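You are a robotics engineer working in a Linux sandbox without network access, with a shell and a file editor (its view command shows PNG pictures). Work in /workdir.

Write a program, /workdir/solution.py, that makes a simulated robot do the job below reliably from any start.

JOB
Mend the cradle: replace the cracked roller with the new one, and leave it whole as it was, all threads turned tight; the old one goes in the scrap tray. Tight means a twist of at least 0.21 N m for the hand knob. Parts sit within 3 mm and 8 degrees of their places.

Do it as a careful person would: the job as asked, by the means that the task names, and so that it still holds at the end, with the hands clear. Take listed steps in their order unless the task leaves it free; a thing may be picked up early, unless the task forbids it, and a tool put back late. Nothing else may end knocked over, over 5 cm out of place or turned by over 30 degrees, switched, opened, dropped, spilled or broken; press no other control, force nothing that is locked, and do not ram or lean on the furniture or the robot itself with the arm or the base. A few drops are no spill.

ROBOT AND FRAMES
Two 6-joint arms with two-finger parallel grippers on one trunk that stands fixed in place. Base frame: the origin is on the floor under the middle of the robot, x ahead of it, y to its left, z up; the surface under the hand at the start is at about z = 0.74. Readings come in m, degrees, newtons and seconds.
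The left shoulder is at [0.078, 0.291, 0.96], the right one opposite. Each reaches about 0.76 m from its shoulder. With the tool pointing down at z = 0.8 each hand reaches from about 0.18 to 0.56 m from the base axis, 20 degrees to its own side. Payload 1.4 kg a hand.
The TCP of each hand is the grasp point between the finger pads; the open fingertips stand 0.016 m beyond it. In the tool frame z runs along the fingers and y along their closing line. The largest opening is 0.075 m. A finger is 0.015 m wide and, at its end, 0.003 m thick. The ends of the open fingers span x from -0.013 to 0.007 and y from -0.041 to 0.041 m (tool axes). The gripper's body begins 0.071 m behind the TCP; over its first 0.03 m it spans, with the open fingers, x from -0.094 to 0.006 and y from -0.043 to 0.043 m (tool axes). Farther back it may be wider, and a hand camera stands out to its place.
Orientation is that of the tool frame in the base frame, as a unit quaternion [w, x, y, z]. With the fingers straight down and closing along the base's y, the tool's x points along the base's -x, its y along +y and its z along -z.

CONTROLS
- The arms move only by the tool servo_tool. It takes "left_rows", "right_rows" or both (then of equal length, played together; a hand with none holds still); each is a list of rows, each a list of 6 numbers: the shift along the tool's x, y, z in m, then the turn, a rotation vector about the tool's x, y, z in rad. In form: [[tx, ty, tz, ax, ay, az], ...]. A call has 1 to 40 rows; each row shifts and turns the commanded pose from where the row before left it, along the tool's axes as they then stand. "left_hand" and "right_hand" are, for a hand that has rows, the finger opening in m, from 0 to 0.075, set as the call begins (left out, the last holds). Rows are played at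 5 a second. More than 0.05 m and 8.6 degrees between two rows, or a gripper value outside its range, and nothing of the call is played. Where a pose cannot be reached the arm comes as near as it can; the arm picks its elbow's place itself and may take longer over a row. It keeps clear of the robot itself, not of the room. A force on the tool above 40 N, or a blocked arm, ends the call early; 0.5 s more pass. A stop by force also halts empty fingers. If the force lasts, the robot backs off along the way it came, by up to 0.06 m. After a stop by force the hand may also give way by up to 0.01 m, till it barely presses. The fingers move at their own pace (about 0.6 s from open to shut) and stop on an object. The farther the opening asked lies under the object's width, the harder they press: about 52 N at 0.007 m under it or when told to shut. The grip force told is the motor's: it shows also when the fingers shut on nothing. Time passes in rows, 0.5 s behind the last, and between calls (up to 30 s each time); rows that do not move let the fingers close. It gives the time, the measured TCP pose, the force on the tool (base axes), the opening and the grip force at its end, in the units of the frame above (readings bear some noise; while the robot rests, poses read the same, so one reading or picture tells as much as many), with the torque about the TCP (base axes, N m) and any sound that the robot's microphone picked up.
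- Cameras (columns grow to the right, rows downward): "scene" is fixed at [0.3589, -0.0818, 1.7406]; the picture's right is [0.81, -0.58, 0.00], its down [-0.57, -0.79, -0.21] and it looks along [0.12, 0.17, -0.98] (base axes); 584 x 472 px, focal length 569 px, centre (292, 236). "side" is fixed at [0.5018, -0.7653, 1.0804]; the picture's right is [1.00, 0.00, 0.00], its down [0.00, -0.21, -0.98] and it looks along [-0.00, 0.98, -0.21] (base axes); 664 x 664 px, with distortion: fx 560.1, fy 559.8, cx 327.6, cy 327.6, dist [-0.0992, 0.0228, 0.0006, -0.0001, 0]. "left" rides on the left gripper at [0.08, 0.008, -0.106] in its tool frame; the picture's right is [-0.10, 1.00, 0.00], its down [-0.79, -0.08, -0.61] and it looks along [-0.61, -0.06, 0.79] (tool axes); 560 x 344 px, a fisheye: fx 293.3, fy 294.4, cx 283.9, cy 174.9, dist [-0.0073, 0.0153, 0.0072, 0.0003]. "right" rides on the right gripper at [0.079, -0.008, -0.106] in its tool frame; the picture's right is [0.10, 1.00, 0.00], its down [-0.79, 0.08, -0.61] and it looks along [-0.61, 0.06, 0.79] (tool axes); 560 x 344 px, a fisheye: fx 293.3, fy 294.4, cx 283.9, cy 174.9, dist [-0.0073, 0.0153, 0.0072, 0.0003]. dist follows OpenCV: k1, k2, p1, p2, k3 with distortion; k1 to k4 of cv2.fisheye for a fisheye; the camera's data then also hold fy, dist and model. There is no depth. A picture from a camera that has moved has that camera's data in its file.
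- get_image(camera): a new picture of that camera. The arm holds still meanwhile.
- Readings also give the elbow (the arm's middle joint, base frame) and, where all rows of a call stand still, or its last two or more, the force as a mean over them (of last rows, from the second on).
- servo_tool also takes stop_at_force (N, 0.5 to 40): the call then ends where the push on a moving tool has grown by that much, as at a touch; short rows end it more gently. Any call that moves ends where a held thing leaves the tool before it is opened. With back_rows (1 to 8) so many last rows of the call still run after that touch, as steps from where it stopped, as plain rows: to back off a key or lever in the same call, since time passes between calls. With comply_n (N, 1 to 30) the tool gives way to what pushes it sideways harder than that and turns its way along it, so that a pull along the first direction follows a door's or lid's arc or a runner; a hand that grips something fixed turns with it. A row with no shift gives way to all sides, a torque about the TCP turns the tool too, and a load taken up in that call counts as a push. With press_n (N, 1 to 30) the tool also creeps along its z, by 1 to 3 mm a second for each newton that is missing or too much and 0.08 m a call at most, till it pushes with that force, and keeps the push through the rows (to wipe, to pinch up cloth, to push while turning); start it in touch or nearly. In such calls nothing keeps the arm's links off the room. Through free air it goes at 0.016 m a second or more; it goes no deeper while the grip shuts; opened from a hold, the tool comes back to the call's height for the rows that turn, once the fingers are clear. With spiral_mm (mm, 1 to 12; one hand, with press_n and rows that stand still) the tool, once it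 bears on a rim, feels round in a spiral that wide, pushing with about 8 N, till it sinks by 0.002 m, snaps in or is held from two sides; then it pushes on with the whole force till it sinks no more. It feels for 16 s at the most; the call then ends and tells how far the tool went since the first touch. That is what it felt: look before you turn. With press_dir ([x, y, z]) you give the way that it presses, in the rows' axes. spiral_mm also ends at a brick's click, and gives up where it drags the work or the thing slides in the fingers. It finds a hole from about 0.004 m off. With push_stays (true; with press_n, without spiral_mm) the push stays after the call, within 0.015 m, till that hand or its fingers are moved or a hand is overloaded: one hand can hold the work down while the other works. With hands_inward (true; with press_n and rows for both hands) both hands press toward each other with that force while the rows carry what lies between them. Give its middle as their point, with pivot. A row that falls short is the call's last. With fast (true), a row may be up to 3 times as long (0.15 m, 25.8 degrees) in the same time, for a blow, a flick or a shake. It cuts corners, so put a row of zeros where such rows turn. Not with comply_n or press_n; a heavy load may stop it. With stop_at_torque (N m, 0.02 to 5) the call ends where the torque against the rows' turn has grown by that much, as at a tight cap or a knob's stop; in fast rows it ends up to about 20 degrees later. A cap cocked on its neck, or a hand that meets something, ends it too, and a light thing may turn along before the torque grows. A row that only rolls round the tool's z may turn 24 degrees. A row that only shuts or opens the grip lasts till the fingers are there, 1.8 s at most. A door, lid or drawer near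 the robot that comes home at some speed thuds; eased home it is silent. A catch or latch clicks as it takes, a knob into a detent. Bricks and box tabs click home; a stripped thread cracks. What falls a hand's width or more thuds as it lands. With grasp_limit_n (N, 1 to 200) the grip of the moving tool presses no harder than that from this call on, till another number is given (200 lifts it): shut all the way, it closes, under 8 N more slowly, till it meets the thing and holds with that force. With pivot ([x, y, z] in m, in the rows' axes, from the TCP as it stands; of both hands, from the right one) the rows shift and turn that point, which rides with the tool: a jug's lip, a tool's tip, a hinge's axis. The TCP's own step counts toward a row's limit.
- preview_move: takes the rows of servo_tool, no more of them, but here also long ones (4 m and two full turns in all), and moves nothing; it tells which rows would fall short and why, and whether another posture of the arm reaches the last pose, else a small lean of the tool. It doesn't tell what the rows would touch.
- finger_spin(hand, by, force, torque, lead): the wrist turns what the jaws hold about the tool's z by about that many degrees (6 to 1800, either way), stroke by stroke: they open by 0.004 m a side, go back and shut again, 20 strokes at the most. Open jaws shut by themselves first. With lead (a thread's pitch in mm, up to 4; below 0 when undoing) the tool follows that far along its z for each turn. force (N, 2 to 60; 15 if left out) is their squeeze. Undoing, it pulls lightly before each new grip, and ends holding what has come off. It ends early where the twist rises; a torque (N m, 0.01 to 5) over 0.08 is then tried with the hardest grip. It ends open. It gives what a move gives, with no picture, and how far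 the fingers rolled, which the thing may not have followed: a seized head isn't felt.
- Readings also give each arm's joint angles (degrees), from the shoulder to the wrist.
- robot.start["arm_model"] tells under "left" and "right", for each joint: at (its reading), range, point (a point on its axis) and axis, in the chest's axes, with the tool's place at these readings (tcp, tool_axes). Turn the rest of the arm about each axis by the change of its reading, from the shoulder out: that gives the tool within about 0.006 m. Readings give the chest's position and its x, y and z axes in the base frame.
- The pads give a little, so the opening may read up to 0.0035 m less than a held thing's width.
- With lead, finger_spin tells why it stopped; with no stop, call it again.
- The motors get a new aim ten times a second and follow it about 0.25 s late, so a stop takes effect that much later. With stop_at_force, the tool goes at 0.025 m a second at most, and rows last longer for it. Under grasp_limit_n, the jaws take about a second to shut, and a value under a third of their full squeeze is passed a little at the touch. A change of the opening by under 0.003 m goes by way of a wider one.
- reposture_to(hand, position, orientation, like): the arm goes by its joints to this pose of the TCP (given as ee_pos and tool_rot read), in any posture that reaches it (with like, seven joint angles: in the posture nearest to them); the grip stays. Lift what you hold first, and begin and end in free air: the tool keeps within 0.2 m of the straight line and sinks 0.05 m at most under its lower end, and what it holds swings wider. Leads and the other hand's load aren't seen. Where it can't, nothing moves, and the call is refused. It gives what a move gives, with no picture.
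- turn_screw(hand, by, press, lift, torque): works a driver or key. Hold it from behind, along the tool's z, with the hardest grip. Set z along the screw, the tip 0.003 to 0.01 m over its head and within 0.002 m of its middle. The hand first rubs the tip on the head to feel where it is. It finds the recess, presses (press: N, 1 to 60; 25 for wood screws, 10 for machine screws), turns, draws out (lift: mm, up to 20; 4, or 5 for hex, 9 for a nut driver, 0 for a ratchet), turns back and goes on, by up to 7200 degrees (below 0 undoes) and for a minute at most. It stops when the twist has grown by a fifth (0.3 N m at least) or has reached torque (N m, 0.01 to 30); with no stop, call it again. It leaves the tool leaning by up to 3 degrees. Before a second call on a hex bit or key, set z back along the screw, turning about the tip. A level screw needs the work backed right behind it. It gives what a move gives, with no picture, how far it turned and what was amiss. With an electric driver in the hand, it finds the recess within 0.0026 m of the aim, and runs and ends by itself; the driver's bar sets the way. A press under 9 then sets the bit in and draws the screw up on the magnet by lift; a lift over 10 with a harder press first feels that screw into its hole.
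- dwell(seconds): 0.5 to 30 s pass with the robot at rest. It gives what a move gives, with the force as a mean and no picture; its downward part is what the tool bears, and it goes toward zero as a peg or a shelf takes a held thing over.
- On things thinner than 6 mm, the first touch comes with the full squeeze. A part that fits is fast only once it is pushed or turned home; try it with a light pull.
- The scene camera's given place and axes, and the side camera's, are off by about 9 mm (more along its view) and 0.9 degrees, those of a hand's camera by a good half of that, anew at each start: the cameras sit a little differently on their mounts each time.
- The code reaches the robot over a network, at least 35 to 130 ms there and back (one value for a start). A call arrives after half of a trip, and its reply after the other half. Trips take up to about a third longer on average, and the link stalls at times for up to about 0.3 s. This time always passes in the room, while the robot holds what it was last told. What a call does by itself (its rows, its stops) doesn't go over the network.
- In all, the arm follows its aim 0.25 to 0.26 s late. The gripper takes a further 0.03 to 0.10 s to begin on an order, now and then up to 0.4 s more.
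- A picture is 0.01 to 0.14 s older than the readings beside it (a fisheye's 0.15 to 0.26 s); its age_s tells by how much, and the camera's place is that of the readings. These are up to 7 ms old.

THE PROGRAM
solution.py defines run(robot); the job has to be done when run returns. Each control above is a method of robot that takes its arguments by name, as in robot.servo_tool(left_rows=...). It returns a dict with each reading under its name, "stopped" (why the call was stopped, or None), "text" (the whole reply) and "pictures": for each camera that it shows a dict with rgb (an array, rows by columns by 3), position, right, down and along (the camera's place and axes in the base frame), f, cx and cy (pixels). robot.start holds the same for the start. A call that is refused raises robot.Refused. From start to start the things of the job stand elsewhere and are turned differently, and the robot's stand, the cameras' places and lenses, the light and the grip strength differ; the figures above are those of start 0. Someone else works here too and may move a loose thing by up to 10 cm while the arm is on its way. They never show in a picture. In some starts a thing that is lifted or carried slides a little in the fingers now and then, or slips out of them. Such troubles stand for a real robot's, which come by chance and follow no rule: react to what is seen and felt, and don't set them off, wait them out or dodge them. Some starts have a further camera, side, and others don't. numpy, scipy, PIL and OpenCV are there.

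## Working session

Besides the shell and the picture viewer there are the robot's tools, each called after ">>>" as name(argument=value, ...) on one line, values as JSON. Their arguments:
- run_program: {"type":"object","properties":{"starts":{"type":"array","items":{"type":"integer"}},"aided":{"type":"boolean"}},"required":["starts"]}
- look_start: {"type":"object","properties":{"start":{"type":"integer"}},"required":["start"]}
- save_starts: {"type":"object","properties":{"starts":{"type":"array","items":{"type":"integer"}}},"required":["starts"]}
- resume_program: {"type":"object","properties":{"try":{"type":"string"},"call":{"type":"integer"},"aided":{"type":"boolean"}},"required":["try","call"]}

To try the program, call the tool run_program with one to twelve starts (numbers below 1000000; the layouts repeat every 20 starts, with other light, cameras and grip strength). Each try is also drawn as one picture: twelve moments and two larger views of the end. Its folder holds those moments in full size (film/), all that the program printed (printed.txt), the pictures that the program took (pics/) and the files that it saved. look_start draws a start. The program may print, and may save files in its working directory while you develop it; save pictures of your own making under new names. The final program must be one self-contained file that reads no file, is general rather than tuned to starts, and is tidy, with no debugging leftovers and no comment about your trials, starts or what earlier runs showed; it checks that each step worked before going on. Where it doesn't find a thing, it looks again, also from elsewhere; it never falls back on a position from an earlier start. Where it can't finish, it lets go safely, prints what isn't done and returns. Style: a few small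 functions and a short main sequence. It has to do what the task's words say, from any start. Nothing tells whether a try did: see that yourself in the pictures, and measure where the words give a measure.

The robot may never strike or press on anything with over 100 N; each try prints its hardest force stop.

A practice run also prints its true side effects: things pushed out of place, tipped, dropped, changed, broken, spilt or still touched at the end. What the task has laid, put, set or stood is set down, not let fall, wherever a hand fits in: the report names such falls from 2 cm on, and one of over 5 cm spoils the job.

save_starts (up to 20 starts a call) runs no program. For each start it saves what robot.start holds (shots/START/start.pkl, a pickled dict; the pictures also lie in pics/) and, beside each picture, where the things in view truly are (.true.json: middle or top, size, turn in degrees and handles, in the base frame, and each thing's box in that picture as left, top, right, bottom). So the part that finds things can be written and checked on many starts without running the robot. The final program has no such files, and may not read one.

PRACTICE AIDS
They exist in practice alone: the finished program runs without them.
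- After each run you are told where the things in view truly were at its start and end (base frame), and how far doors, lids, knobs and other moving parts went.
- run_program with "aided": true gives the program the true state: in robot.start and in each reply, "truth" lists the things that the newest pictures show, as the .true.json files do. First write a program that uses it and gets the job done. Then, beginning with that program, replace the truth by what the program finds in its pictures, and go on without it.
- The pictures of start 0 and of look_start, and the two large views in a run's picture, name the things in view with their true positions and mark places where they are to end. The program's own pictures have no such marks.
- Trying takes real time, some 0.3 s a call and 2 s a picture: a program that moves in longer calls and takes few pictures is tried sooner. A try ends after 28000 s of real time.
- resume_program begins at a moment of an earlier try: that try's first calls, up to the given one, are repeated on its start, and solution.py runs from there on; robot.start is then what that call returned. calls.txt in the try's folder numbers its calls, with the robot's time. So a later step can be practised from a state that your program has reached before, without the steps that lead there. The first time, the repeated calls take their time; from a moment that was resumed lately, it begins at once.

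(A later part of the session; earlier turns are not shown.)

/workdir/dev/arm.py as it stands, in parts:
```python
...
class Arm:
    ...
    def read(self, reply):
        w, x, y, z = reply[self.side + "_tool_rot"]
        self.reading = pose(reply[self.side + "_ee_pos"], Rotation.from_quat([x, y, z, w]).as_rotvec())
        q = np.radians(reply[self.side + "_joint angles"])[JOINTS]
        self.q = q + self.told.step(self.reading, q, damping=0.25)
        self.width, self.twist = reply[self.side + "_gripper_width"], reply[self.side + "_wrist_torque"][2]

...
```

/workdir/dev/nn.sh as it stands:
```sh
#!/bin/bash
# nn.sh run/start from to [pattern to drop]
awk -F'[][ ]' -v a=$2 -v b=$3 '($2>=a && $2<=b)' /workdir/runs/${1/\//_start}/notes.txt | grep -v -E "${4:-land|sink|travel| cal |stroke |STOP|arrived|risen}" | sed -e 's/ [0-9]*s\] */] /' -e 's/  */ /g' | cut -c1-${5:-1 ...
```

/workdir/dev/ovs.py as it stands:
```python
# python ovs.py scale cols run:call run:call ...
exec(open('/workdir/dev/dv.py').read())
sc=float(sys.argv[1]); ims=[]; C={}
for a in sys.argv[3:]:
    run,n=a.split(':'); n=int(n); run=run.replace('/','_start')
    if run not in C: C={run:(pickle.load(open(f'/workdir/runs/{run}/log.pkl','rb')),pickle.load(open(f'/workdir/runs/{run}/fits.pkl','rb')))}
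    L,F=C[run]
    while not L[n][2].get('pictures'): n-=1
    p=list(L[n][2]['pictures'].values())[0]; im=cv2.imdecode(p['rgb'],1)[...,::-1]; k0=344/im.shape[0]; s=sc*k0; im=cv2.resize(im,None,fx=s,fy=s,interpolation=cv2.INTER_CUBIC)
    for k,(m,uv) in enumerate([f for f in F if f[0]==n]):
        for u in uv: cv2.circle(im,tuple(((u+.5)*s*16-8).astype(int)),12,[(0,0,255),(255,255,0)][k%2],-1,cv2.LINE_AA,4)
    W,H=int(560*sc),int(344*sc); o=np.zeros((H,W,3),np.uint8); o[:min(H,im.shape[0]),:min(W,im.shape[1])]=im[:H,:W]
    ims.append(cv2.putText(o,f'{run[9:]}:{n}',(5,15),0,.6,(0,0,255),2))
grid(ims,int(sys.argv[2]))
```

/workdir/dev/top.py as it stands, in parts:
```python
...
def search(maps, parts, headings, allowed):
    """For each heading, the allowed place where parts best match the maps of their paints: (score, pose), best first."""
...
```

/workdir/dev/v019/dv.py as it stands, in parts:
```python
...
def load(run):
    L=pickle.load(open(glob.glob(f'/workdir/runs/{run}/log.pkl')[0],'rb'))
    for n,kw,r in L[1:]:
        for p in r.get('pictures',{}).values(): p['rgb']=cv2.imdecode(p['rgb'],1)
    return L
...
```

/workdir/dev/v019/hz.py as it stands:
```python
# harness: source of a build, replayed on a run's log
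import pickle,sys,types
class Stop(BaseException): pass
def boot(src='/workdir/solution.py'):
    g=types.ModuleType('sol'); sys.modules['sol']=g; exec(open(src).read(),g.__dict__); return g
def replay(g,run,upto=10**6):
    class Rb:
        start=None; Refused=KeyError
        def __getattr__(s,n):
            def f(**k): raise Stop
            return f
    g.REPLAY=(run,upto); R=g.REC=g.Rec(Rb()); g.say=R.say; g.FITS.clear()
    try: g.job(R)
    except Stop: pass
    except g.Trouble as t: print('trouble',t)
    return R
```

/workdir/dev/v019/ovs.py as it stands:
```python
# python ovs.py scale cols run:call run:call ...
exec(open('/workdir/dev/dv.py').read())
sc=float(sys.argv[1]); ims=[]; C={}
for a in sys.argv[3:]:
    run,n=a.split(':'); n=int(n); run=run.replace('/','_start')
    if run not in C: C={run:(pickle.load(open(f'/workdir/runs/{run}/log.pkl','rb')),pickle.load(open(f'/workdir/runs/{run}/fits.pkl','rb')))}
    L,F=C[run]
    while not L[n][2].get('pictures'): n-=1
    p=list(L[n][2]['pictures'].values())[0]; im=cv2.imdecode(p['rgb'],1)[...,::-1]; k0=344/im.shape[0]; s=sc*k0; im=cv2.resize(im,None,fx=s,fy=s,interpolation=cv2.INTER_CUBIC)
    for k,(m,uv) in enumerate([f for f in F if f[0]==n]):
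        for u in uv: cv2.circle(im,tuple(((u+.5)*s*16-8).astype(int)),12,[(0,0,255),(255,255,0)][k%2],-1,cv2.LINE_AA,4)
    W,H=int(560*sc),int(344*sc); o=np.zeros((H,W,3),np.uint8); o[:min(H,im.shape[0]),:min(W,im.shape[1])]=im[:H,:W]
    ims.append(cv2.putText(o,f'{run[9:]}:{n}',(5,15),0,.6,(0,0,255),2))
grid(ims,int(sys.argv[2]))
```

```bash
cd /workdir/dev && ./nn.sh 020/3 1030 1062 "travel|STOP" 170; cat u4.py; python u4.py ../runs/020_start3 1050 1058 0 2>&1 | cut -c1-220 | head -20
```

```text
[1031] sink [5.89 3.69 4.61 7.87 0.39 0.39]
[1034] laid hand knob dz -7.3 | truth-me [-6. 14.] yaw -13 foot 0.740 tilt 0
[1037] look hand knob 0.96 72 [-3.03 9.69 -1.12 -0. -0. 0. ]
[1039] find cradle 0.03 1.83 z 0 | truth-me [-1. 7.] yaw 1 foot 0.740 tilt 0
[1039] find scrap tray 0.03 1.38 z 0 | truth-me [-5. 6.] yaw 1 foot 0.740 tilt 0
[1039] find cracked roller 0.03 1.73 z 24 | truth-me [-1. 3.] yaw 2 foot 0.739 tilt 11
[1039] find hand knob 0.03 1.85 z 0 | truth-me [-4. 8.] yaw 76 foot 0.740 tilt 0
[1039] plan turn the hand knob 4.8
[1039] strokes left 35 -55.0 5.0
[1039] plan reach the hand knob 1.4
[1039] take hand knob left [ 0. 5.41 19.48] tool z [ 0.29 -0.49 -0.82] | truth-me [-4. 8.] yaw 76 foot 0.740 tilt 0
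[1044] look hand knob 0.96 72 [-2.33 4.11 -1.23 -0. -0. -0. ]
[1045] land [-0.84 0.22 -3.95 -0.17 -0.1 -0.07] q3 87
[1049] look hand knob 0.88 75 [ 0.1 -1.48 -1.05 0. 0. 0. ]
[1050] land [ 1.4 0.41 1.24 -0.13 -0.54 0. ] q3 84
[1051] width 0.0295 | truth-me [-0. 6.] yaw 75 foot 0.740 tilt 0
[1052] risen [-3.81 0.51 -5.31 0.06 0.84 0.02]
[1053] land [-1.52 2.29 -2.52 -0.11 0.26 0.18] q3 83
[1055] hand hand knob 0.87 53 [ 0.2 -0.07 1.51 -0.06 0.18 0.05]
[1055] lifted | truth-me [-2. 6.] yaw 75 foot 0.772 tilt 0
[1057] short [ 3.66 2.73 -1.02 -4.31 7.07 11.23]
[1057] TROUBLE the left arm stopped in row 13 (left hand): the held thing left the tool; the commanded pose is now the measured one
[1057] STEP start_thread
[1062] find cradle 0.03 1.84 z 0 | truth-me [-1. 7.] yaw 1 foot 0.740 tilt 0
[1062] find scrap tray 0.03 1.39 z 0 | truth-me [-5. 6.] yaw 1 foot 0.740 tilt 0
[1062] find cracked roller 0.03 1.76 z 24 | truth-me [-1. 3.] yaw 2 foot 0.739 tilt 11
[1062] find hand knob 0.03 1.15 z 57 | truth-me [-176. 32.] yaw 22 foot 0.805 tilt 0
[1062] plan turn the hand knob 4.8
[1062] strokes left 35 -55.0 5.0
[1062] plan reach the hand knob 1.2
[1062] take hand knob left [-5.41 0. 19.48] tool z [ 0.48 -0.32 -0.82] | truth-me [-176. 32.] yaw 22 foot 0.805 tilt 0
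import pickle,sys,numpy as np,re
np.set_printoptions(precision=1,suppress=True,linewidth=200)
run=sys.argv[1]; L=pickle.load(open(f'/workdir/runs/{run}/log.pkl','rb'))
for i in range(int(sys.argv[2]),int(sys.argv[3])):
    n,kw,r=L[i]
    if n!='servo_tool': print(i,n); continue
    side='left' if 'left_rows' in kw else 'right'; rows=np.array(kw[side+'_rows'])
    print(i,side,len(rows),{k:v for k,v in kw.items() if 'rows' not in k},r['time_s'],np.array(r[side+'_joint angles'])[[0,1,3,4,5,6]],'F',np.array(r[side+'_wrist_force']),'w %.1f'%(r[side+'_gripper_width']*1000),'|',r['text'].split('time_s')[0][:int(sys.argv[4]) if len(sys.argv)>4 else 200].replace('\n',' '))
1050 left 8 {} 1804.2 [  6.1  51.3  84.4  17.4  61.4 -48.8] F [0.4 1.5 2. ] w 57.7 | 
1051 left 2 {'left_hand': 0} 1805.4 [  6.1  51.3  84.5  17.1  61.5 -48.2] F [0.  1.1 3.8] w 29.5 | 
1052 left 10 {} 1808.0 [  6.1  47.6  83.2  22.9  61.5 -48.2] F [-0.4  0.1 -2.2] w 29.5 | 
1053 left 8 {} 1810.2 [  5.8  47.5  83.3  22.3  61.4 -48.2] F [0.6 1.8 1.2] w 29.5 | 
1054 dwell
1055 get_image
1056 left 18 {} 1814.9 [24.  50.1 62.2 31.9 84.5 -8.6] F [ 4.  -2.6 -0.8] w 0.0 | 
1057 reposture_to
```

```bash
cd /workdir/dev && python ovs.py 1.3 2 020/3:1055 020/3:1062 020/3:1039 020/3:1068; ./nn.sh 020/3 1055 1057 "xxx" 170; python - <<'E'
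import pickle
L=pickle.load(open('/workdir/runs/020_start3/log.pkl','rb'))
for i in range(1050,1075):
    r=L[i][2]
    if 'truth' in r and r.get('pictures'): print(i,[(t['centre'],t['tilt']) for t in r['truth'] if t['name']=='hand knob'])
print(L[1056][2]['text'][:300]); print([x for x in L[1056][2]['text'].split('\n') if 'sound' in x or 'thud' in x])
E
```

```text
[1055] hand hand knob 0.87 53 [ 0.2 -0.07 1.51 -0.06 0.18 0.05]
[1055] lifted | truth-me [-2. 6.] yaw 75 foot 0.772 tilt 0
[1055] travel left [874.7 0. 30. ] [592.24 34.35 859.83]
[1056] STOP stopped in row 13 (left hand): the held thing left the tool; the commanded pose is now the measured one
[1057] short [ 3.66 2.73 -1.02 -4.31 7.07 11.23]
[1057] TROUBLE the left arm stopped in row 13 (left hand): the held thing left the tool; the commanded pose is now the measured one
[1057] STEP start_thread
1055 [([0.397, 0.065, 0.813], 0), ([0.574, 0.196, 0.78], 0)]
1062 [([0.397, 0.065, 0.813], 0), ([0.555, 0.237, 0.748], 180)]
1066 [([0.397, 0.065, 0.813], 0), ([0.555, 0.237, 0.748], 180)]
1070 [([0.397, 0.065, 0.813], 0), ([0.555, 0.237, 0.748], 180)]
time_s: 1814.9
left_ee_pos: [0.5832, 0.0566, 0.8711]
left_tool_rot: [0.297, 0.281, 0.908, -0.087]
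left_wrist_force: [4.0, -2.6, -0.8]
left_wrist_torque: [-0.09, -0.08, 0.05]
left_gripper_width: 0.0
left_finger_force: 40.9
left_joint angles: [24.0, 50.1, 0.0, 62.2, 31.9, 84.5, -8.6]
left_elbow: [0.26
['heard: thud']
```

View /workdir/v/a.png

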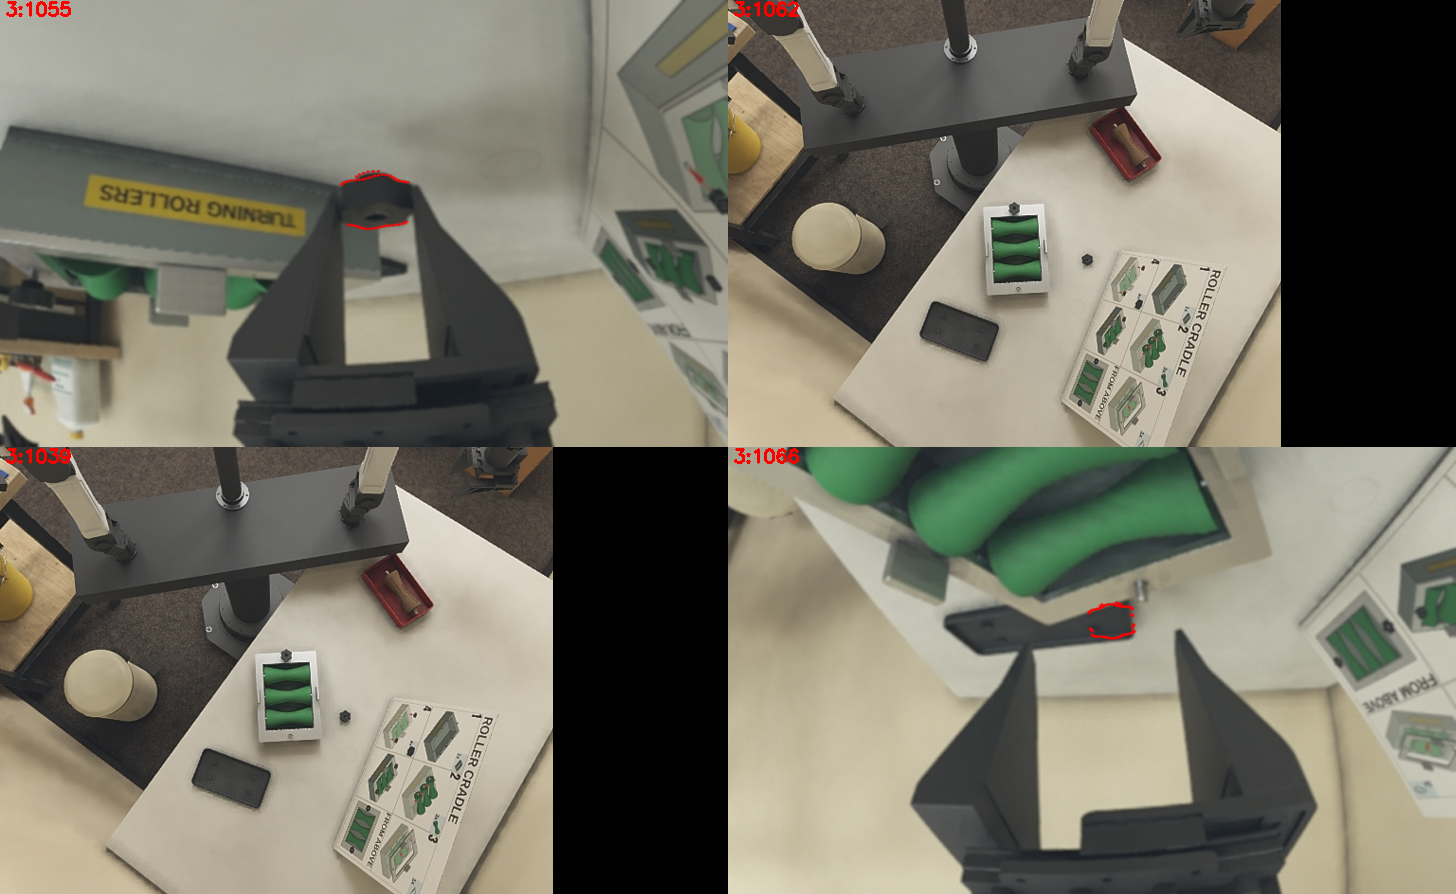

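```bash
cd /workdir/runs && python3 - <<'E'
import glob,re,numpy as np
np.set_printoptions(precision=1,suppress=True,linewidth=200)
tot=0
for d in sorted(glob.glob('020_*')+glob.glob('019_*')):
    seq=[]
    for l in open(d+'/notes.txt'):
        m=re.match(r'\[(\d+) .*land \[(.*)\] q3 (\d+)',l)
        if m: seq.append((int(m[1]),np.array(m[2].split(),float),int(m[3]))); continue
        if seq:
            tot+=1
            z=[s[1][2] for s in seq]
            if any(a>4 and b>max(4,.75*a) for a,b in zip(z,z[1:])) or len(seq)>6: print(d,seq[0][0],np.array(z),np.array([np.hypot(*s[1][:2]) for s in seq]),seq[-1][2],l.strip()[:60])
        seq=[]
print(tot)
E
cd /workdir/dev; ./nn.sh 020/8 500 515 "travel" 130;  ./nn.sh 020/13 440 449 "travel" 130; ./nn.sh 020/15 350 358 "travel" 130
```

```text
019_start3 618 [ 6.3  0.4 -3.  -4.7  4.1  5.3] [0.6 1.8 1.2 1.7 0.1 2.8] 42 [623 1204s]    R 3 1 tilt 35 off-az -0 above est [-1.3 -1.3 
019_start8 160 [-9.2 10.2 10.2] [3.8 5.2 2.1] 33 [164 415s]    stroke 0.0282 [-1.71 -0.16  8.77 -0.06  0.31 -
020_start0 55 [5.  4.3 4.6] [2.1 2.4 2.1] 51 [58 133s]    width 0.0 | truth-me [17. -1.] yaw 2 foot 0.730
020_start2 362 [6.  5.5 5.2] [2.4 2.8 3.2] 57 [365 787s]    width 0.0293 | truth-me [  8. -10.] yaw -1 foo
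020_start8 138 [-13.5   9.7   9.5] [3.4 1.2 3.9] 33 [142 422s]    stroke 0.0283 [ 1.01  0.73  8.96  0.27 -0.1  -
020_start8 166 [-14.6  12.8  12. ] [3.  1.9 2.4] 32 [170 492s]    stroke 0.0284 [-0.98 -0.02 11.38  0.03 -0.29 -
020_start8 521 [11.2 10.1  9.6  9. ] [1.1 2.1 1.9 2.5] 116 [527 1137s]    look hand knob 0.86 72 [ 0.55  1.41 -0.98 -0.
020_start8 536 [9.5 4.7 4.5 4.5] [2.6 4.8 5.2 5.3] 116 [542 1172s]    look hand knob 0.88 72 [-0.48  0.82 -0.92  0.
1335
[502] put [-1.1 1.7 0. ] yaw 0 tilt 0
[502] STEP start_thread
[502] plan turn the hand knob 0.0
[502] strokes left 0 -125.0 55.0
[502] plan reach the hand knob 0.0
[502] take hand knob left [-0.97 -0.26 21.5 ] tool z [-0. 0. -1.] | truth-me [ 5. -2.] yaw 75 foot 0.740 tilt 0
[505] look hand knob 0.92 72 [-1.67 -2.23 0.45 0. -0. 0. ]
[506] land [-3.67 -6.68 3.3 -1.18 -0.28 -0.1 ] q3 106
[507] land [ 0.07 -2.32 0.98 -0.73 -0.28 0.21] q3 106
[509] look hand knob 0.89 72 [ 2.12 1.96 0.26 -0. 0. 0. ]
[510] land [-0.85 -0.63 -0.14 0.07 0.11 -0.02] q3 107
[511] width 0.0 | truth-me [21. 94.] yaw 77 foot 0.740 tilt 0
[511] TROUBLE the fingers are not on the hand knob
[511] STEP start_thread
[440] land [0.43 0.44 1.07 0.24 0.03 0.04] q3 57
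[443] look cradle 0.75 296 [ 0.37 -0.11 0.06 -0.08 -0.17 0.13]
[444] land [-0.41 0.86 -2.66 0.21 0.03 0.26] q3 58
[445] width 0.0079 | truth-me [-15. 4.] yaw 0 foot 0.792 tilt 0
[446] risen [ -1.98 2.63 -11.81 0.73 0.92 0.08]
[447] land [ -4.59 -0.79 -11.85 -0.07 1.46 -0.22] q3 54
[448] land [-5.11 2.46 -8.52 0.46 1.73 0.22] q3 54
[448] TROUBLE something is in the way of the left hand
[448] STEP clear_away
[350] look cracked roller 0.55 88 [ 1.63 0.25 -0.82 -4.15 9.46 2.53]
[351] land [-1.73 0.67 -6.1 0.35 0.07 0.09] q3 17
[353] look cracked roller 0.85 100 [ 0.75 -1.92 5.46 -1.82 4.62 2.28]
[354] land [-2.54 2.48 -2.29 -0.69 -0.51 0.42] q3 18
[355] land [-3.21 2.55 -3.07 -0.54 -0.42 0.28] q3 17
[356] land [-4.61 5.16 -6.13 -0.15 0.26 0.15] q3 18
[357] land [ -6.47 6.49 -17.45 0.92 0.62 0.2 ] q3 17
[357] TROUBLE something is in the way of the left hand
[357] STEP scrap_old_roller
```

```bash
cd /workdir/dev && cat t3.py; for s in 0 2 3 4 6 8 13; do echo "== $s"; awk '/STEP start_thread/{f=1} /STEP tighten/{f=0} f' ../runs/020_start$s/notes.txt | grep -E "strokes|above|down|swe|turned|pull|TROUBLE" | sed -e 's/ [0-9]*s\] */] /' -e 's/  */ /g' -e 's/ yaw [-0-9]* tilt/ t/' | cut -c1-110 | head -32; done
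```

```text
from hz import *
import numpy as np,os,sys
os.chdir('/tmp')
def go(run):
    run=run.replace('/','_start'); g=boot(f'/workdir/runs/{run}/solution.py'); S={}; out=[]
    inverse,shift,pose,placed=g.inverse,g.shift,g.pose,g.placed
    RAY=pose((0,0,0.012),(0,np.radians(-34),0))
    rf=g.reach_for; lk=g.Bench.look; tk=g.track; sg=g.sight; last={}
    def sight(view,expected,parts,doubt,span=0):
        f=sg(view,expected,parts,doubt,span)
        if parts[0].shape is g.LOBES and doubt[0]==0.01: last['free']=sg(view,f.pose,parts,(.01,.01,.01,0,0,0)).pose
        return f
    def reach_for(bench,arm,thing,grasp):
        rf(bench,arm,thing,grasp)
        if thing in bench.knobs and thing.holder is None:
            S.clear(); S['n']=0
            for k,P in (('meas',thing.pose),('free',shift(*last['free'][:3,3]-thing.pose[:3,3])@thing.pose)):
                e=(inverse(P@grasp)@arm.pose)[:3,3]; S[k]=inverse(grasp@shift(e[0],0,e[2]))
            S['nom']=inverse(grasp); S['tilt']=np.degrees(np.arccos(-arm.pose[2,2]))
    def track(view,arm,load):
        tk(view,arm,load)
        if load.name=='hand knob' and S:
            for k in('nom','meas','free'):
                f=sg(view,arm.pose@RAY,placed(inverse(RAY)@S[k],load.parts),(.003,.0007,.0003,.5,.5,.5)); S[k]=inverse(arm.pose)@f.pose@inverse(RAY)@S[k]; S['share']=f.share()
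    def look(bench,arm,thing=None,span=15):
        lk(bench,arm,thing,span)
        for kn in bench.held(arm):
            if kn in bench.knobs and thing is bench.cradle and S:
                t=g.in_cradle(bench,kn)
                if not t: continue
                p=np.array([float(x) for x in t[1:t.index("]")].split()]); o=g.yawed(arm.true.azimuth(bench.seat(kn)))[:3,:3]
                true=o.T@bench.cradle.at[:3,:3]@p
                E=[o.T@((arm.pose@a)[:3,3]-bench.seat(kn)[:3,3])*1000-true for a in(kn.at,S['nom'],S['meas'],S['free'])]
                if S['n']==0: out.append((S['tilt'],[],[]))
                S['n']+=1; out[-1][1].append(E); out[-1][2].append(S['share'])
    g.reach_for,g.Bench.look,g.track,g.sight=reach_for,look,track,sight
    g.print=lambda *a:None
    try: replay(g,run)
    except AssertionError as e: print(e)
    for tilt,E,sh in out:
        E=np.array(E); f=lambda a:' '.join('%5.1f'%x for x in a)
        print(run[:3],run[9:],'tilt %2.0f n %2d share %.2f'%(tilt,len(E),min(sh)),'| radial old/nom/meas/free first',f(E[1:4,:,0].mean(0)),'| last',f(E[-3:,:,0].mean(0)),'| lat',f(E[:,:,1].mean(0)[[2]]),'z',f(E[1:4,:,2].mean(0)),flush=True)
for r in sys.argv[1:]: go(r)
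== 0
[701] strokes left 0 -125.0 55.0
[729] above [-0.32 0.11 18.13 0.12 0.18 -0.13] true [ 2.7 -1. 18. ] t 1
[735] down [-3.78 2.06 6.1 ] perp 0.7 true [ 3.6 -0.5 13. ] t 0
[746] sweep 10 0.8 of 11.3 dz -0.3
[748] swept true [ 2.7 -1. 13. ] t 1
[749] turned true [ 0.5 -1. 7. ] t 0
[755] pull 0.7
[759] strokes left 30 -60.0 0.0
[782] above [ 0.72 0.28 19.1 -0.2 -0.24 0.1 ] true [ 1.8 -1.2 19. ] t 0
[790] down [-0.44 -0.47 0.74] perp 0.9 true [0. 0.1 7. ] t 0
[791] turned true [0. 0.1 7. ] t 0
[798] pull 1.7
== 2
[452] strokes right 30 -30.0 90.0
[480] above [-0.76 0. 17.48 -0.39 0.22 0.01] true [-2.9 -3.3 17. ] t 1
[487] down [0.67 0.82 0.93] perp 1.4 true [ 0. -0.2 7. ] t 0
[488] turned true [ 0. -0.2 7. ] t 0
[494] pull 1.3
[498] strokes right 0 -60.0 120.0
[525] above [-0.29 -0.04 18.45 -0.21 -0.19 -0.2 ] true [-3. -1.8 17. ] t 1
[530] down [-2.43 -2.31 6.98] perp 0.9 true [-3. -1.8 13. ] t 1
[541] sweep 10 1.3 of 10.4 dz -0.1
[543] swept true [-2. -1.8 13. ] t 1
[544] turned true [-0. 0.2 7. ] t 0
[552] pull 0.3
== 3
[648] strokes left 0 -125.0 55.0
[676] above [ 0.27 -0.18 19.46 -0.39 0.13 0.05] true [ 3.9 -1.1 20. ] t 0
[682] down [-2.55 1.87 4.75] perp 0.2 true [ 5. -2. 13.] t 1
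[693] sweep 10 1.0 of 10.2 dz -0.4
[695] swept true [ 3.9 -1.1 13. ] t 1
[696] turned true [ 0.8 -0.5 11. ] t 1
[700] pull 6.2
[704] pull 14.9
[708] pull 26.0
[725] above [-0.41 -0.44 16.71 -0.09 0.17 -0. ] true [ 4.9 -1. 18. ] t 0
[730] down [-2.41 1.67 4.78] perp 0.3 true [ 5. -2. 13.] t 1
[741] sweep 10 0.7 of 9.9 dz -0.2
[743] swept true [ 3.9 -1.1 13. ] t 1
[744] turned true [ 1.9 -1.3 13. ] t 1
[750] pull 6.6
[753] pull 14.2
[756] pull 25.3
[773] above [ 0.33 -0.01 19.25 0.03 -0.43 -0.07] true [ 4.2 -3.1 20. ] t 1
[778] down [-2.59 3.67 4.93] perp 1.6 true [ 5.3 -4. 13. ] t 1
[789] sweep 10 0.8 of 11.2 dz -0.7
[791] swept true [ 4.2 -3.1 13. ] t 1
[792] turned true [ 0.8 -0.5 7. ] t 0
[799] pull 0.3
[803] strokes left 35 -60.0 0.0
[835] above [-0.35 0.63 16.33 0.22 0.12 -0.08] true [11.8 -4. 21. ] t 8
[841] down [-1.97 1.7 -1.5 ] perp 2.7 true [ 9.7 -3.3 10. ] t 8
[852] sweep 10 0.7 of 9.5 dz -0.7
[854] swept true [ 9.7 -3.3 10. ] t 8
[855] turned true [ 8.1 -6.5 8. ] t 2
[860] pull 11.0
[864] pull 16.8
[869] pull 31.6
== 4
[468] strokes left 0 -125.0 55.0
[501] above [-0.97 0.53 19.34 0.09 -0.13 -0.17] true [ 3.7 0.7 20. ] t 1
[506] down [-3.5 1.8 5.93] perp 0.2 true [ 3.1 1.5 13. ] t 0
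[517] sweep 10 0.9 of 10.9 dz -0.2
[519] swept true [ 3.1 1.5 13. ] t 0
[520] turned true [-0.8 0.2 7. ] t 0
[525] pull -1.6
[529] strokes left 25 -90.0 30.0
[554] above [-0.27 0.94 17.69 0.04 0.28 -0.11] true [ 3.5 -0.8 18. ] t 2
[560] down [-3.05 2.38 6.14] perp 3.0 true [ 4.1 -1.6 13. ] t 1
[564] sweep 4 4.2 of 10.8 dz -5.4
[566] swept true [-0.1 -0.7 7. ] t 0
[567] turned true [-0.1 -0.7 7. ] t 0
[574] pull -0.2
== 6
[472] strokes right 0 -80.0 100.0
[497] above [ 0.43 -0.08 18.75 0.1 -0.1 -0.01] true [ 0.1 0.5 17. ] t 0
[503] down [-1.13 -1.22 1.5 ] perp 0.8 true [0.1 0.5 7. ] t 0
[504] turned true [0.1 0.5 7. ] t 0
[509] pull 0.1
[513] strokes right 0 -110.0 70.0
[539] above [ 0.13 -0.6 18.57 0.07 0.04 0.13] true [ 1.4 1.1 17. ] t 1
[545] down [-1.37 -0.99 2.33] perp 0.8 true [0.2 0.5 7. ] t 0
[546] turned true [0.2 0.5 7. ] t 0
[554] pull 0.3
== 8
[502] strokes left 0 -125.0 55.0
[511] TROUBLE the fingers are not on the hand knob
[517] strokes left 0 -125.0 55.0
[529] TROUBLE the left arm stopped in row 8 (left hand): the force on the tool passed its limit at 40 N (the r
[532] strokes left 0 -125.0 55.0
[544] TROUBLE the left arm stopped in row 8 (left hand): the force on the tool passed its limit at 41 N (the r
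[547] strokes left 0 -125.0 55.0
[552] TROUBLE something is in the way of the left hand
[555] strokes left 0 -125.0 55.0
[569] TROUBLE the left arm stopped in row 6 (left hand): the force on the tool passed its limit at 41 N (the r
== 13
[594] strokes left 0 -125.0 55.0
[622] above [-0.25 0.59 16.91 -0.07 0.1 -0.13] true [ 4. -0.9 17. ] t 2
[628] down [-1.48 1.6 6.02] perp 1.8 true [ 2.6 -0.7 13. ] t 2
[637] sweep 9 2.6 of 9.1 dz -5.6
[639] swept true [ 0.4 -1.2 7. ] t 0
[640] turned true [ 0.4 -1.2 7. ] t 0
[646] pull 0.7
[650] strokes right 45 15.0 75.0
[677] above [-0.17 0.58 17.93 0.15 0.06 0.17] true [ 2.9 5. 20. ] t 31
[685] TROUBLE the hand knob has slid in the fingers
[691] pull 8.0
[694] pull 16.4
[697] pull 26.4
[698] TROUBLE no hand can put the hand knob aside
[709] pull 12.0
[712] pull 15.6
[715] pull 27.7
[716] TROUBLE no hand can put the hand knob aside
[729] pull 8.2
[732] pull 15.7
[736] pull 26.1
[737] TROUBLE no hand can put the hand knob aside
[743] pull 8.1
[750] pull 16.8
[753] pull 28.2
[754] TROUBLE no hand can put the hand knob aside
[765] pull 10.3
[770] pull 12.5
[774] pull 28.1
```

```bash
cd /workdir/dev && (timeout 550 python t3.py 020/0 020/2 020/3 > /tmp/a1.txt 2>&1 & timeout 550 python t3.py 020/4 020/6 020/13 > /tmp/a2.txt 2>&1; wait); cut -c1-200 /tmp/a1.txt /tmp/a2.txt
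```

```text
replay differs at 556: dwell servo_tool
020 2 tilt 30 n  4 share 0.91 | radial old/nom/meas/free first   1.0   1.0   0.5   0.6 | last   1.0   1.0   0.5   0.6 | lat   0.9 z   0.6   0.5   0.8   0.8
020 2 tilt  0 n  4 share 0.94 | radial old/nom/meas/free first   0.4   0.6   0.3   0.7 | last   0.4   0.6   0.3   0.7 | lat  -0.2 z   1.1   1.0   1.4   0.8
replay differs at 773: servo_tool dwell
020 3 tilt  0 n 11 share 0.77 | radial old/nom/meas/free first   1.7   0.7   1.0   1.5 | last   1.7   0.8   1.0   1.5 | lat   0.3 z  -1.2   0.2  -0.1  -0.8
replay differs at 475: servo_tool dwell
replay differs at 293: dwell servo_tool
020 13 tilt  0 n  4 share 0.51 | radial old/nom/meas/free first   0.4   0.4   0.3   0.0 | last   0.4   0.4   0.3   0.0 | lat  -0.5 z  -0.1   0.1   0.2   0.6
020 13 tilt 45 n  3 share 0.62 | radial old/nom/meas/free first   0.9   1.9   1.1   1.6 | last   1.9   1.8   1.1   1.6 | lat   0.0 z   0.5  -0.1   0.0  -0.1
```

```bash
cd /workdir/runs && python3 - <<'E'
import glob,re,numpy as np
np.set_printoptions(precision=1,suppress=True,linewidth=200)
for d in sorted(glob.glob('020_*')+glob.glob('019_*')+glob.glob('016_*'),key=lambda d:(int(d.split('start')[1]),d)):
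    out=[]; prev=None; first=True; n=0
    for l in open(d+'/notes.txt'):
        if ' take ' in l or 'STEP' in l: first=True
        if 'left the tool' in l and 'TROUBLE' in l: out.append('OUT'+l.split()[0])
        m=re.search(r'^\[(\d+).*\] +hand (.*?) (\d\.\d\d) (\d+) \[(.*)\]',l)
        if not m: continue
        v=np.array(m[5].split(),float); n+=1
        if np.linalg.norm(v[:3])>(4.5 if first else 2.8) or abs(v[4])>5: out.append('%s%s@%s(%.0f,%.0f,%.0f°)'%('*'*first,m[2].split()[-1 if 'roller' not in m[2] else 0],m[1],v[0],v[2],v[4]))
        first=False
    print(d,n,' '.join(out))
E
```

```text
016_start0 0 OUT[39
020_start0 41 frame@596(3,-2,-0°)
016_start1 49 new@287(4,-1,2°) new@310(5,-4,6°) knob@608(-3,8,-8°)
019_start1 14 
016_start2 0 
019_start2 16 
020_start2 26 
016_start3 32 OUT[53
019_start3 86 knob@350(-2,4,-4°) knob@384(-3,5,-4°) knob@450(-2,4,-3°) knob@484(-1,3,-6°) knob@550(-2,5,-5°) knob@567(-3,5,-5°) knob@587(-2,1,6°) knob@608(2,-2,-4°) knob@776(-3,6,-2°) knob@816(-1,3,-5°)
020_start3 65 OUT[554 knob@822(-1,3,-4°) knob@829(-2,5,-4°) OUT[1057 *knob@1106(-5,11,-7°)
020_start4 26 
020_start5 0 
020_start6 30 OUT[329 *cracked@348(1,-2,-11°) frame@442(-4,4,6°) frame@446(4,-6,-12°) frame@469(-1,-3,-2°)
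016_start7 31 knob@435(-2,4,-4°) knob@437(2,-3,1°)
016_start8 37 *knob@155(4,7,0°) *new@318(-2,-5,1°) OUT[599 OUT[669
019_start8 39 *knob@178(-7,-3,-9°) knob@225(-1,4,-6°)
020_start8 17 *knob@198(-9,0,-11°)
016_start9 2 *knob@288(-5,-2,-2°)
019_start9 0 
020_start9 10 
020_start10 0 
016_start11 3 OUT[385
020_start11 4 *knob@302(0,-3,-5°) *cracked@484(-4,-5,0°) OUT[492
016_start12 50 new@412(1,2,5°) new@467(-0,-0,-6°) new@488(1,1,22°) new@533(4,-4,-1°) new@535(-3,3,-0°)
019_start12 29 
016_start13 1 
019_start13 5 *knob@260(-5,-0,-1°) knob@295(-7,6,28°) knob@298(-4,5,2°)
020_start13 25 frame@575(-2,2,0°) frame@591(4,-4,1°) knob@675(-6,-0,34°)
016_start14 25 
020_start15 3 OUT[324
016_start17 30 frame@340(-4,4,0°) frame@348(2,2,6°) frame@351(1,-5,3°)
019_start17 81 
```

```bash
cd /workdir/runs && python3 - <<'E'
import glob,re,numpy as np
for d in sorted(glob.glob('020_*')+glob.glob('019_*')+glob.glob('016_*'),key=lambda d:(int(d.split('start')[1]),d)):
    L=open(d+'/notes.txt').read().split('\n')
    for i,l in enumerate(L):
        m=re.search(r'^\[(\d+).*take (\w+) roller (\w+) \[(.*?)\] tool z \[(.*?)\]',l)
        if not m: continue
        w=None; land=''; res=''
        for k in L[i+1:i+40]:
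            if 'width' in k and w is None: w=float(k.split('width')[1].split()[0])
            if w is None and ' land ' in k: land=' '.join('%.0f'%float(x) for x in k.split('[')[2].split(']')[0].split()[:3])
            if 'TROUBLE' in k: res='XX '+k.split('TROUBLE')[1][-75:-45]; break
            if '] ' in k and ' hand ' in k and w: res=' '.join('%.0f'%float(x) for x in k.split('[')[2].split(']')[0].split()[:5])
            if 'lifted' in k: break
        if w: print(d.replace('_start','/'),m[1],m[2],'g',' '.join('%.0f'%float(x) for x in m[4].split()),'z',' '.join(m[5].split()),'| land',land,'w %.1f'%(w*1000),'|',res)
E
```

```text
016/0 28 new g 5 18 6 z 0.72 0.46 -0.53 | land 1 2 3 w 29.4 | XX ): the held thing left the too
020/0 64 new g 6 31 5 z 0.79 0.45 -0.42 | land -1 1 1 w 37.7 | 2 -0 4 -1 -0
020/0 502 cracked g -0 -1 6 z 0. 0. -1. | land 0 0 -0 w 31.9 | -1 -0 -1 0 1
020/0 534 new g -0 3 5 z 0.23 -0.12 -0.97 | land -1 0 -2 w 30.6 | -1 -0 -2 0 -0
016/1 254 cracked g -0 11 6 z -0. 0. -1. | land -1 0 -0 w 36.1 | -0 0 -1 -0 1
016/1 274 new g -1 16 5 z 0.46 -0.15 -0.88 | land -1 -0 -3 w 34.8 | -2 0 -2 -1 0
020/2 325 cracked g -0 -3 5 z -0. 0.26 -0.97 | land -0 0 -0 w 30.7 | 0 -0 -2 -0 0
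020/2 354 new g -7 4 7 z 0.74 0.01 -0.67 | land 3 2 5 w 29.3 | 2 -0 4 -0 1
016/3 41 new g -5 31 6 z 0.75 0.41 -0.53 | land 1 -6 9 w 34.0 | XX ): the held thing left the too
016/3 59 new g -5 18 6 z 0.79 0.32 -0.53 | land 0 2 2 w 35.7 | -3 0 3 0 -1
016/3 417 cracked g -0 -11 6 z -0. 0. -1. | land 1 0 1 w 35.7 | 1 0 -2 -0 0
016/3 439 new g -0 3 5 z 0.13 0.22 -0.97 | land 1 -0 0 w 30.6 | 0 0 0 0 -0
020/3 59 new g -5 31 6 z 0.75 0.41 -0.53 | land -1 -0 -2 w 39.4 | -0 -1 2 -1 2
020/3 509 cracked g -0 -11 6 z -0. -0. -1. | land 1 1 -0 w 36.1 | 1 0 -2 -0 1
020/3 539 new g -0 3 5 z 0.12 0.23 -0.97 | land -0 -1 1 w 30.4 | -0 0 1 -0 -0
020/3 559 new g -0 3 5 z 0.12 0.23 -0.97 | land 0 -1 -1 w 30.8 | -0 -0 -1 0 -0
020/4 353 cracked g -0 -1 6 z -0. -0. -1. | land 1 1 1 w 30.9 | -1 -0 -1 0 1
020/4 384 new g -2 -8 4 z 0.62 0.05 -0.78 | land -0 -1 -1 w 34.3 | 0 0 -0 0 0
020/6 316 cracked g -0 1 6 z -0. 0. -1. | land -2 -1 -2 w 31.5 | XX ): the held thing left the too
020/6 334 cracked g -0 1 6 z 0. -0. -1. | land 0 1 1 w 33.4 | 1 0 -2 -0 -11
020/6 366 new g -0 3 5 z 0.25 0.05 -0.97 | land -1 -0 -0 w 30.8 | -1 -0 0 -0 -0
016/7 210 cracked g -0 3 5 z 0.25 0.04 -0.97 | land 1 -1 1 w 30.6 | 1 -0 -1 -0 1
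016/7 235 new g 1 3 5 z 0.35 -0.08 -0.93 | land 0 -1 2 w 30.1 | 0 -0 2 -0 0
016/8 283 cracked g -0 -1 6 z 0. 0.01 -1. | land 0 0 2 w 31.1 | -0 -0 0 0 1
016/8 304 new g -1 16 5 z 0.46 0.14 -0.88 | land 1 -1 -4 w 34.2 | -2 -0 -5 -1 1
020/8 375 cracked g -0 -1 6 z 0. 0.01 -1. | land -0 1 3 w 30.6 | -0 0 1 -0 1
020/8 406 new g -1 16 5 z 0.46 0.14 -0.88 | land 1 0 -2 w 34.4 | -0 -0 -1 -2 1
020/9 463 cracked g -0 1 6 z -0. 0. -1. | land 0 1 -2 w 32.7 | 1 -0 -3 0 1
020/9 499 new g -7 4 7 z 0.68 -0.3 -0.67 | land 0 -0 -0 w 30.0 | -0 0 -0 0 -0
016/11 371 cracked g -0 4 5 z 0.08 0.42 -0.91 | land 3 2 5 w 30.6 | XX ): the held thing left the too
020/11 467 cracked g -0 15 5 z 0.06 0.25 -0.97 | land -4 -3 -5 w 35.2 | XX 
016/12 28 new g -6 18 5 z 0.91 -0. -0.42 | land -1 -1 -1 w 33.2 | 2 0 2 -0 0
016/12 377 cracked g -0 -3 5 z -0.04 -0.25 -0.97 | land -0 1 -1 w 30.6 | -1 0 -2 0 0
016/12 398 new g -0 31 3 z 0.62 0.35 -0.71 | land 1 1 2 w 39.1 | 2 0 0 0 0
016/12 439 new g -0 4 5 z -0.02 0.42 -0.91 | land 0 0 -1 w 30.3 | -1 0 -1 -0 -0
020/13 478 cracked g -0 -1 6 z -0. 0. -1. | land 1 -1 2 w 32.1 | 1 -0 -1 0 1
020/13 510 new g -2 -4 4 z 0.45 0.42 -0.78 | land 1 -1 1 w 30.7 | -1 -0 1 -1 -0
016/14 213 cracked g -0 1 6 z -0. -0. -1. | land -2 0 0 w 31.7 | 0 0 -1 -0 1
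016/14 231 new g -0 3 5 z 0.09 -0.24 -0.97 | land -1 -0 -3 w 31.0 | -1 0 -3 -0 0
020/15 308 cracked g -0 -1 6 z 0.01 0. -1. | land -1 1 -1 w 32.2 | XX ): the held thing left the too
016/17 266 cracked g 2 -25 6 z 0.1 -0.28 -0.95 | land 1 -2 3 w 40.1 | -0 -0 -1 -0 0
016/17 289 new g 1 3 5 z 0.36 -0.03 -0.93 | land 1 -1 2 w 30.3 | 1 0 2 1 1
```

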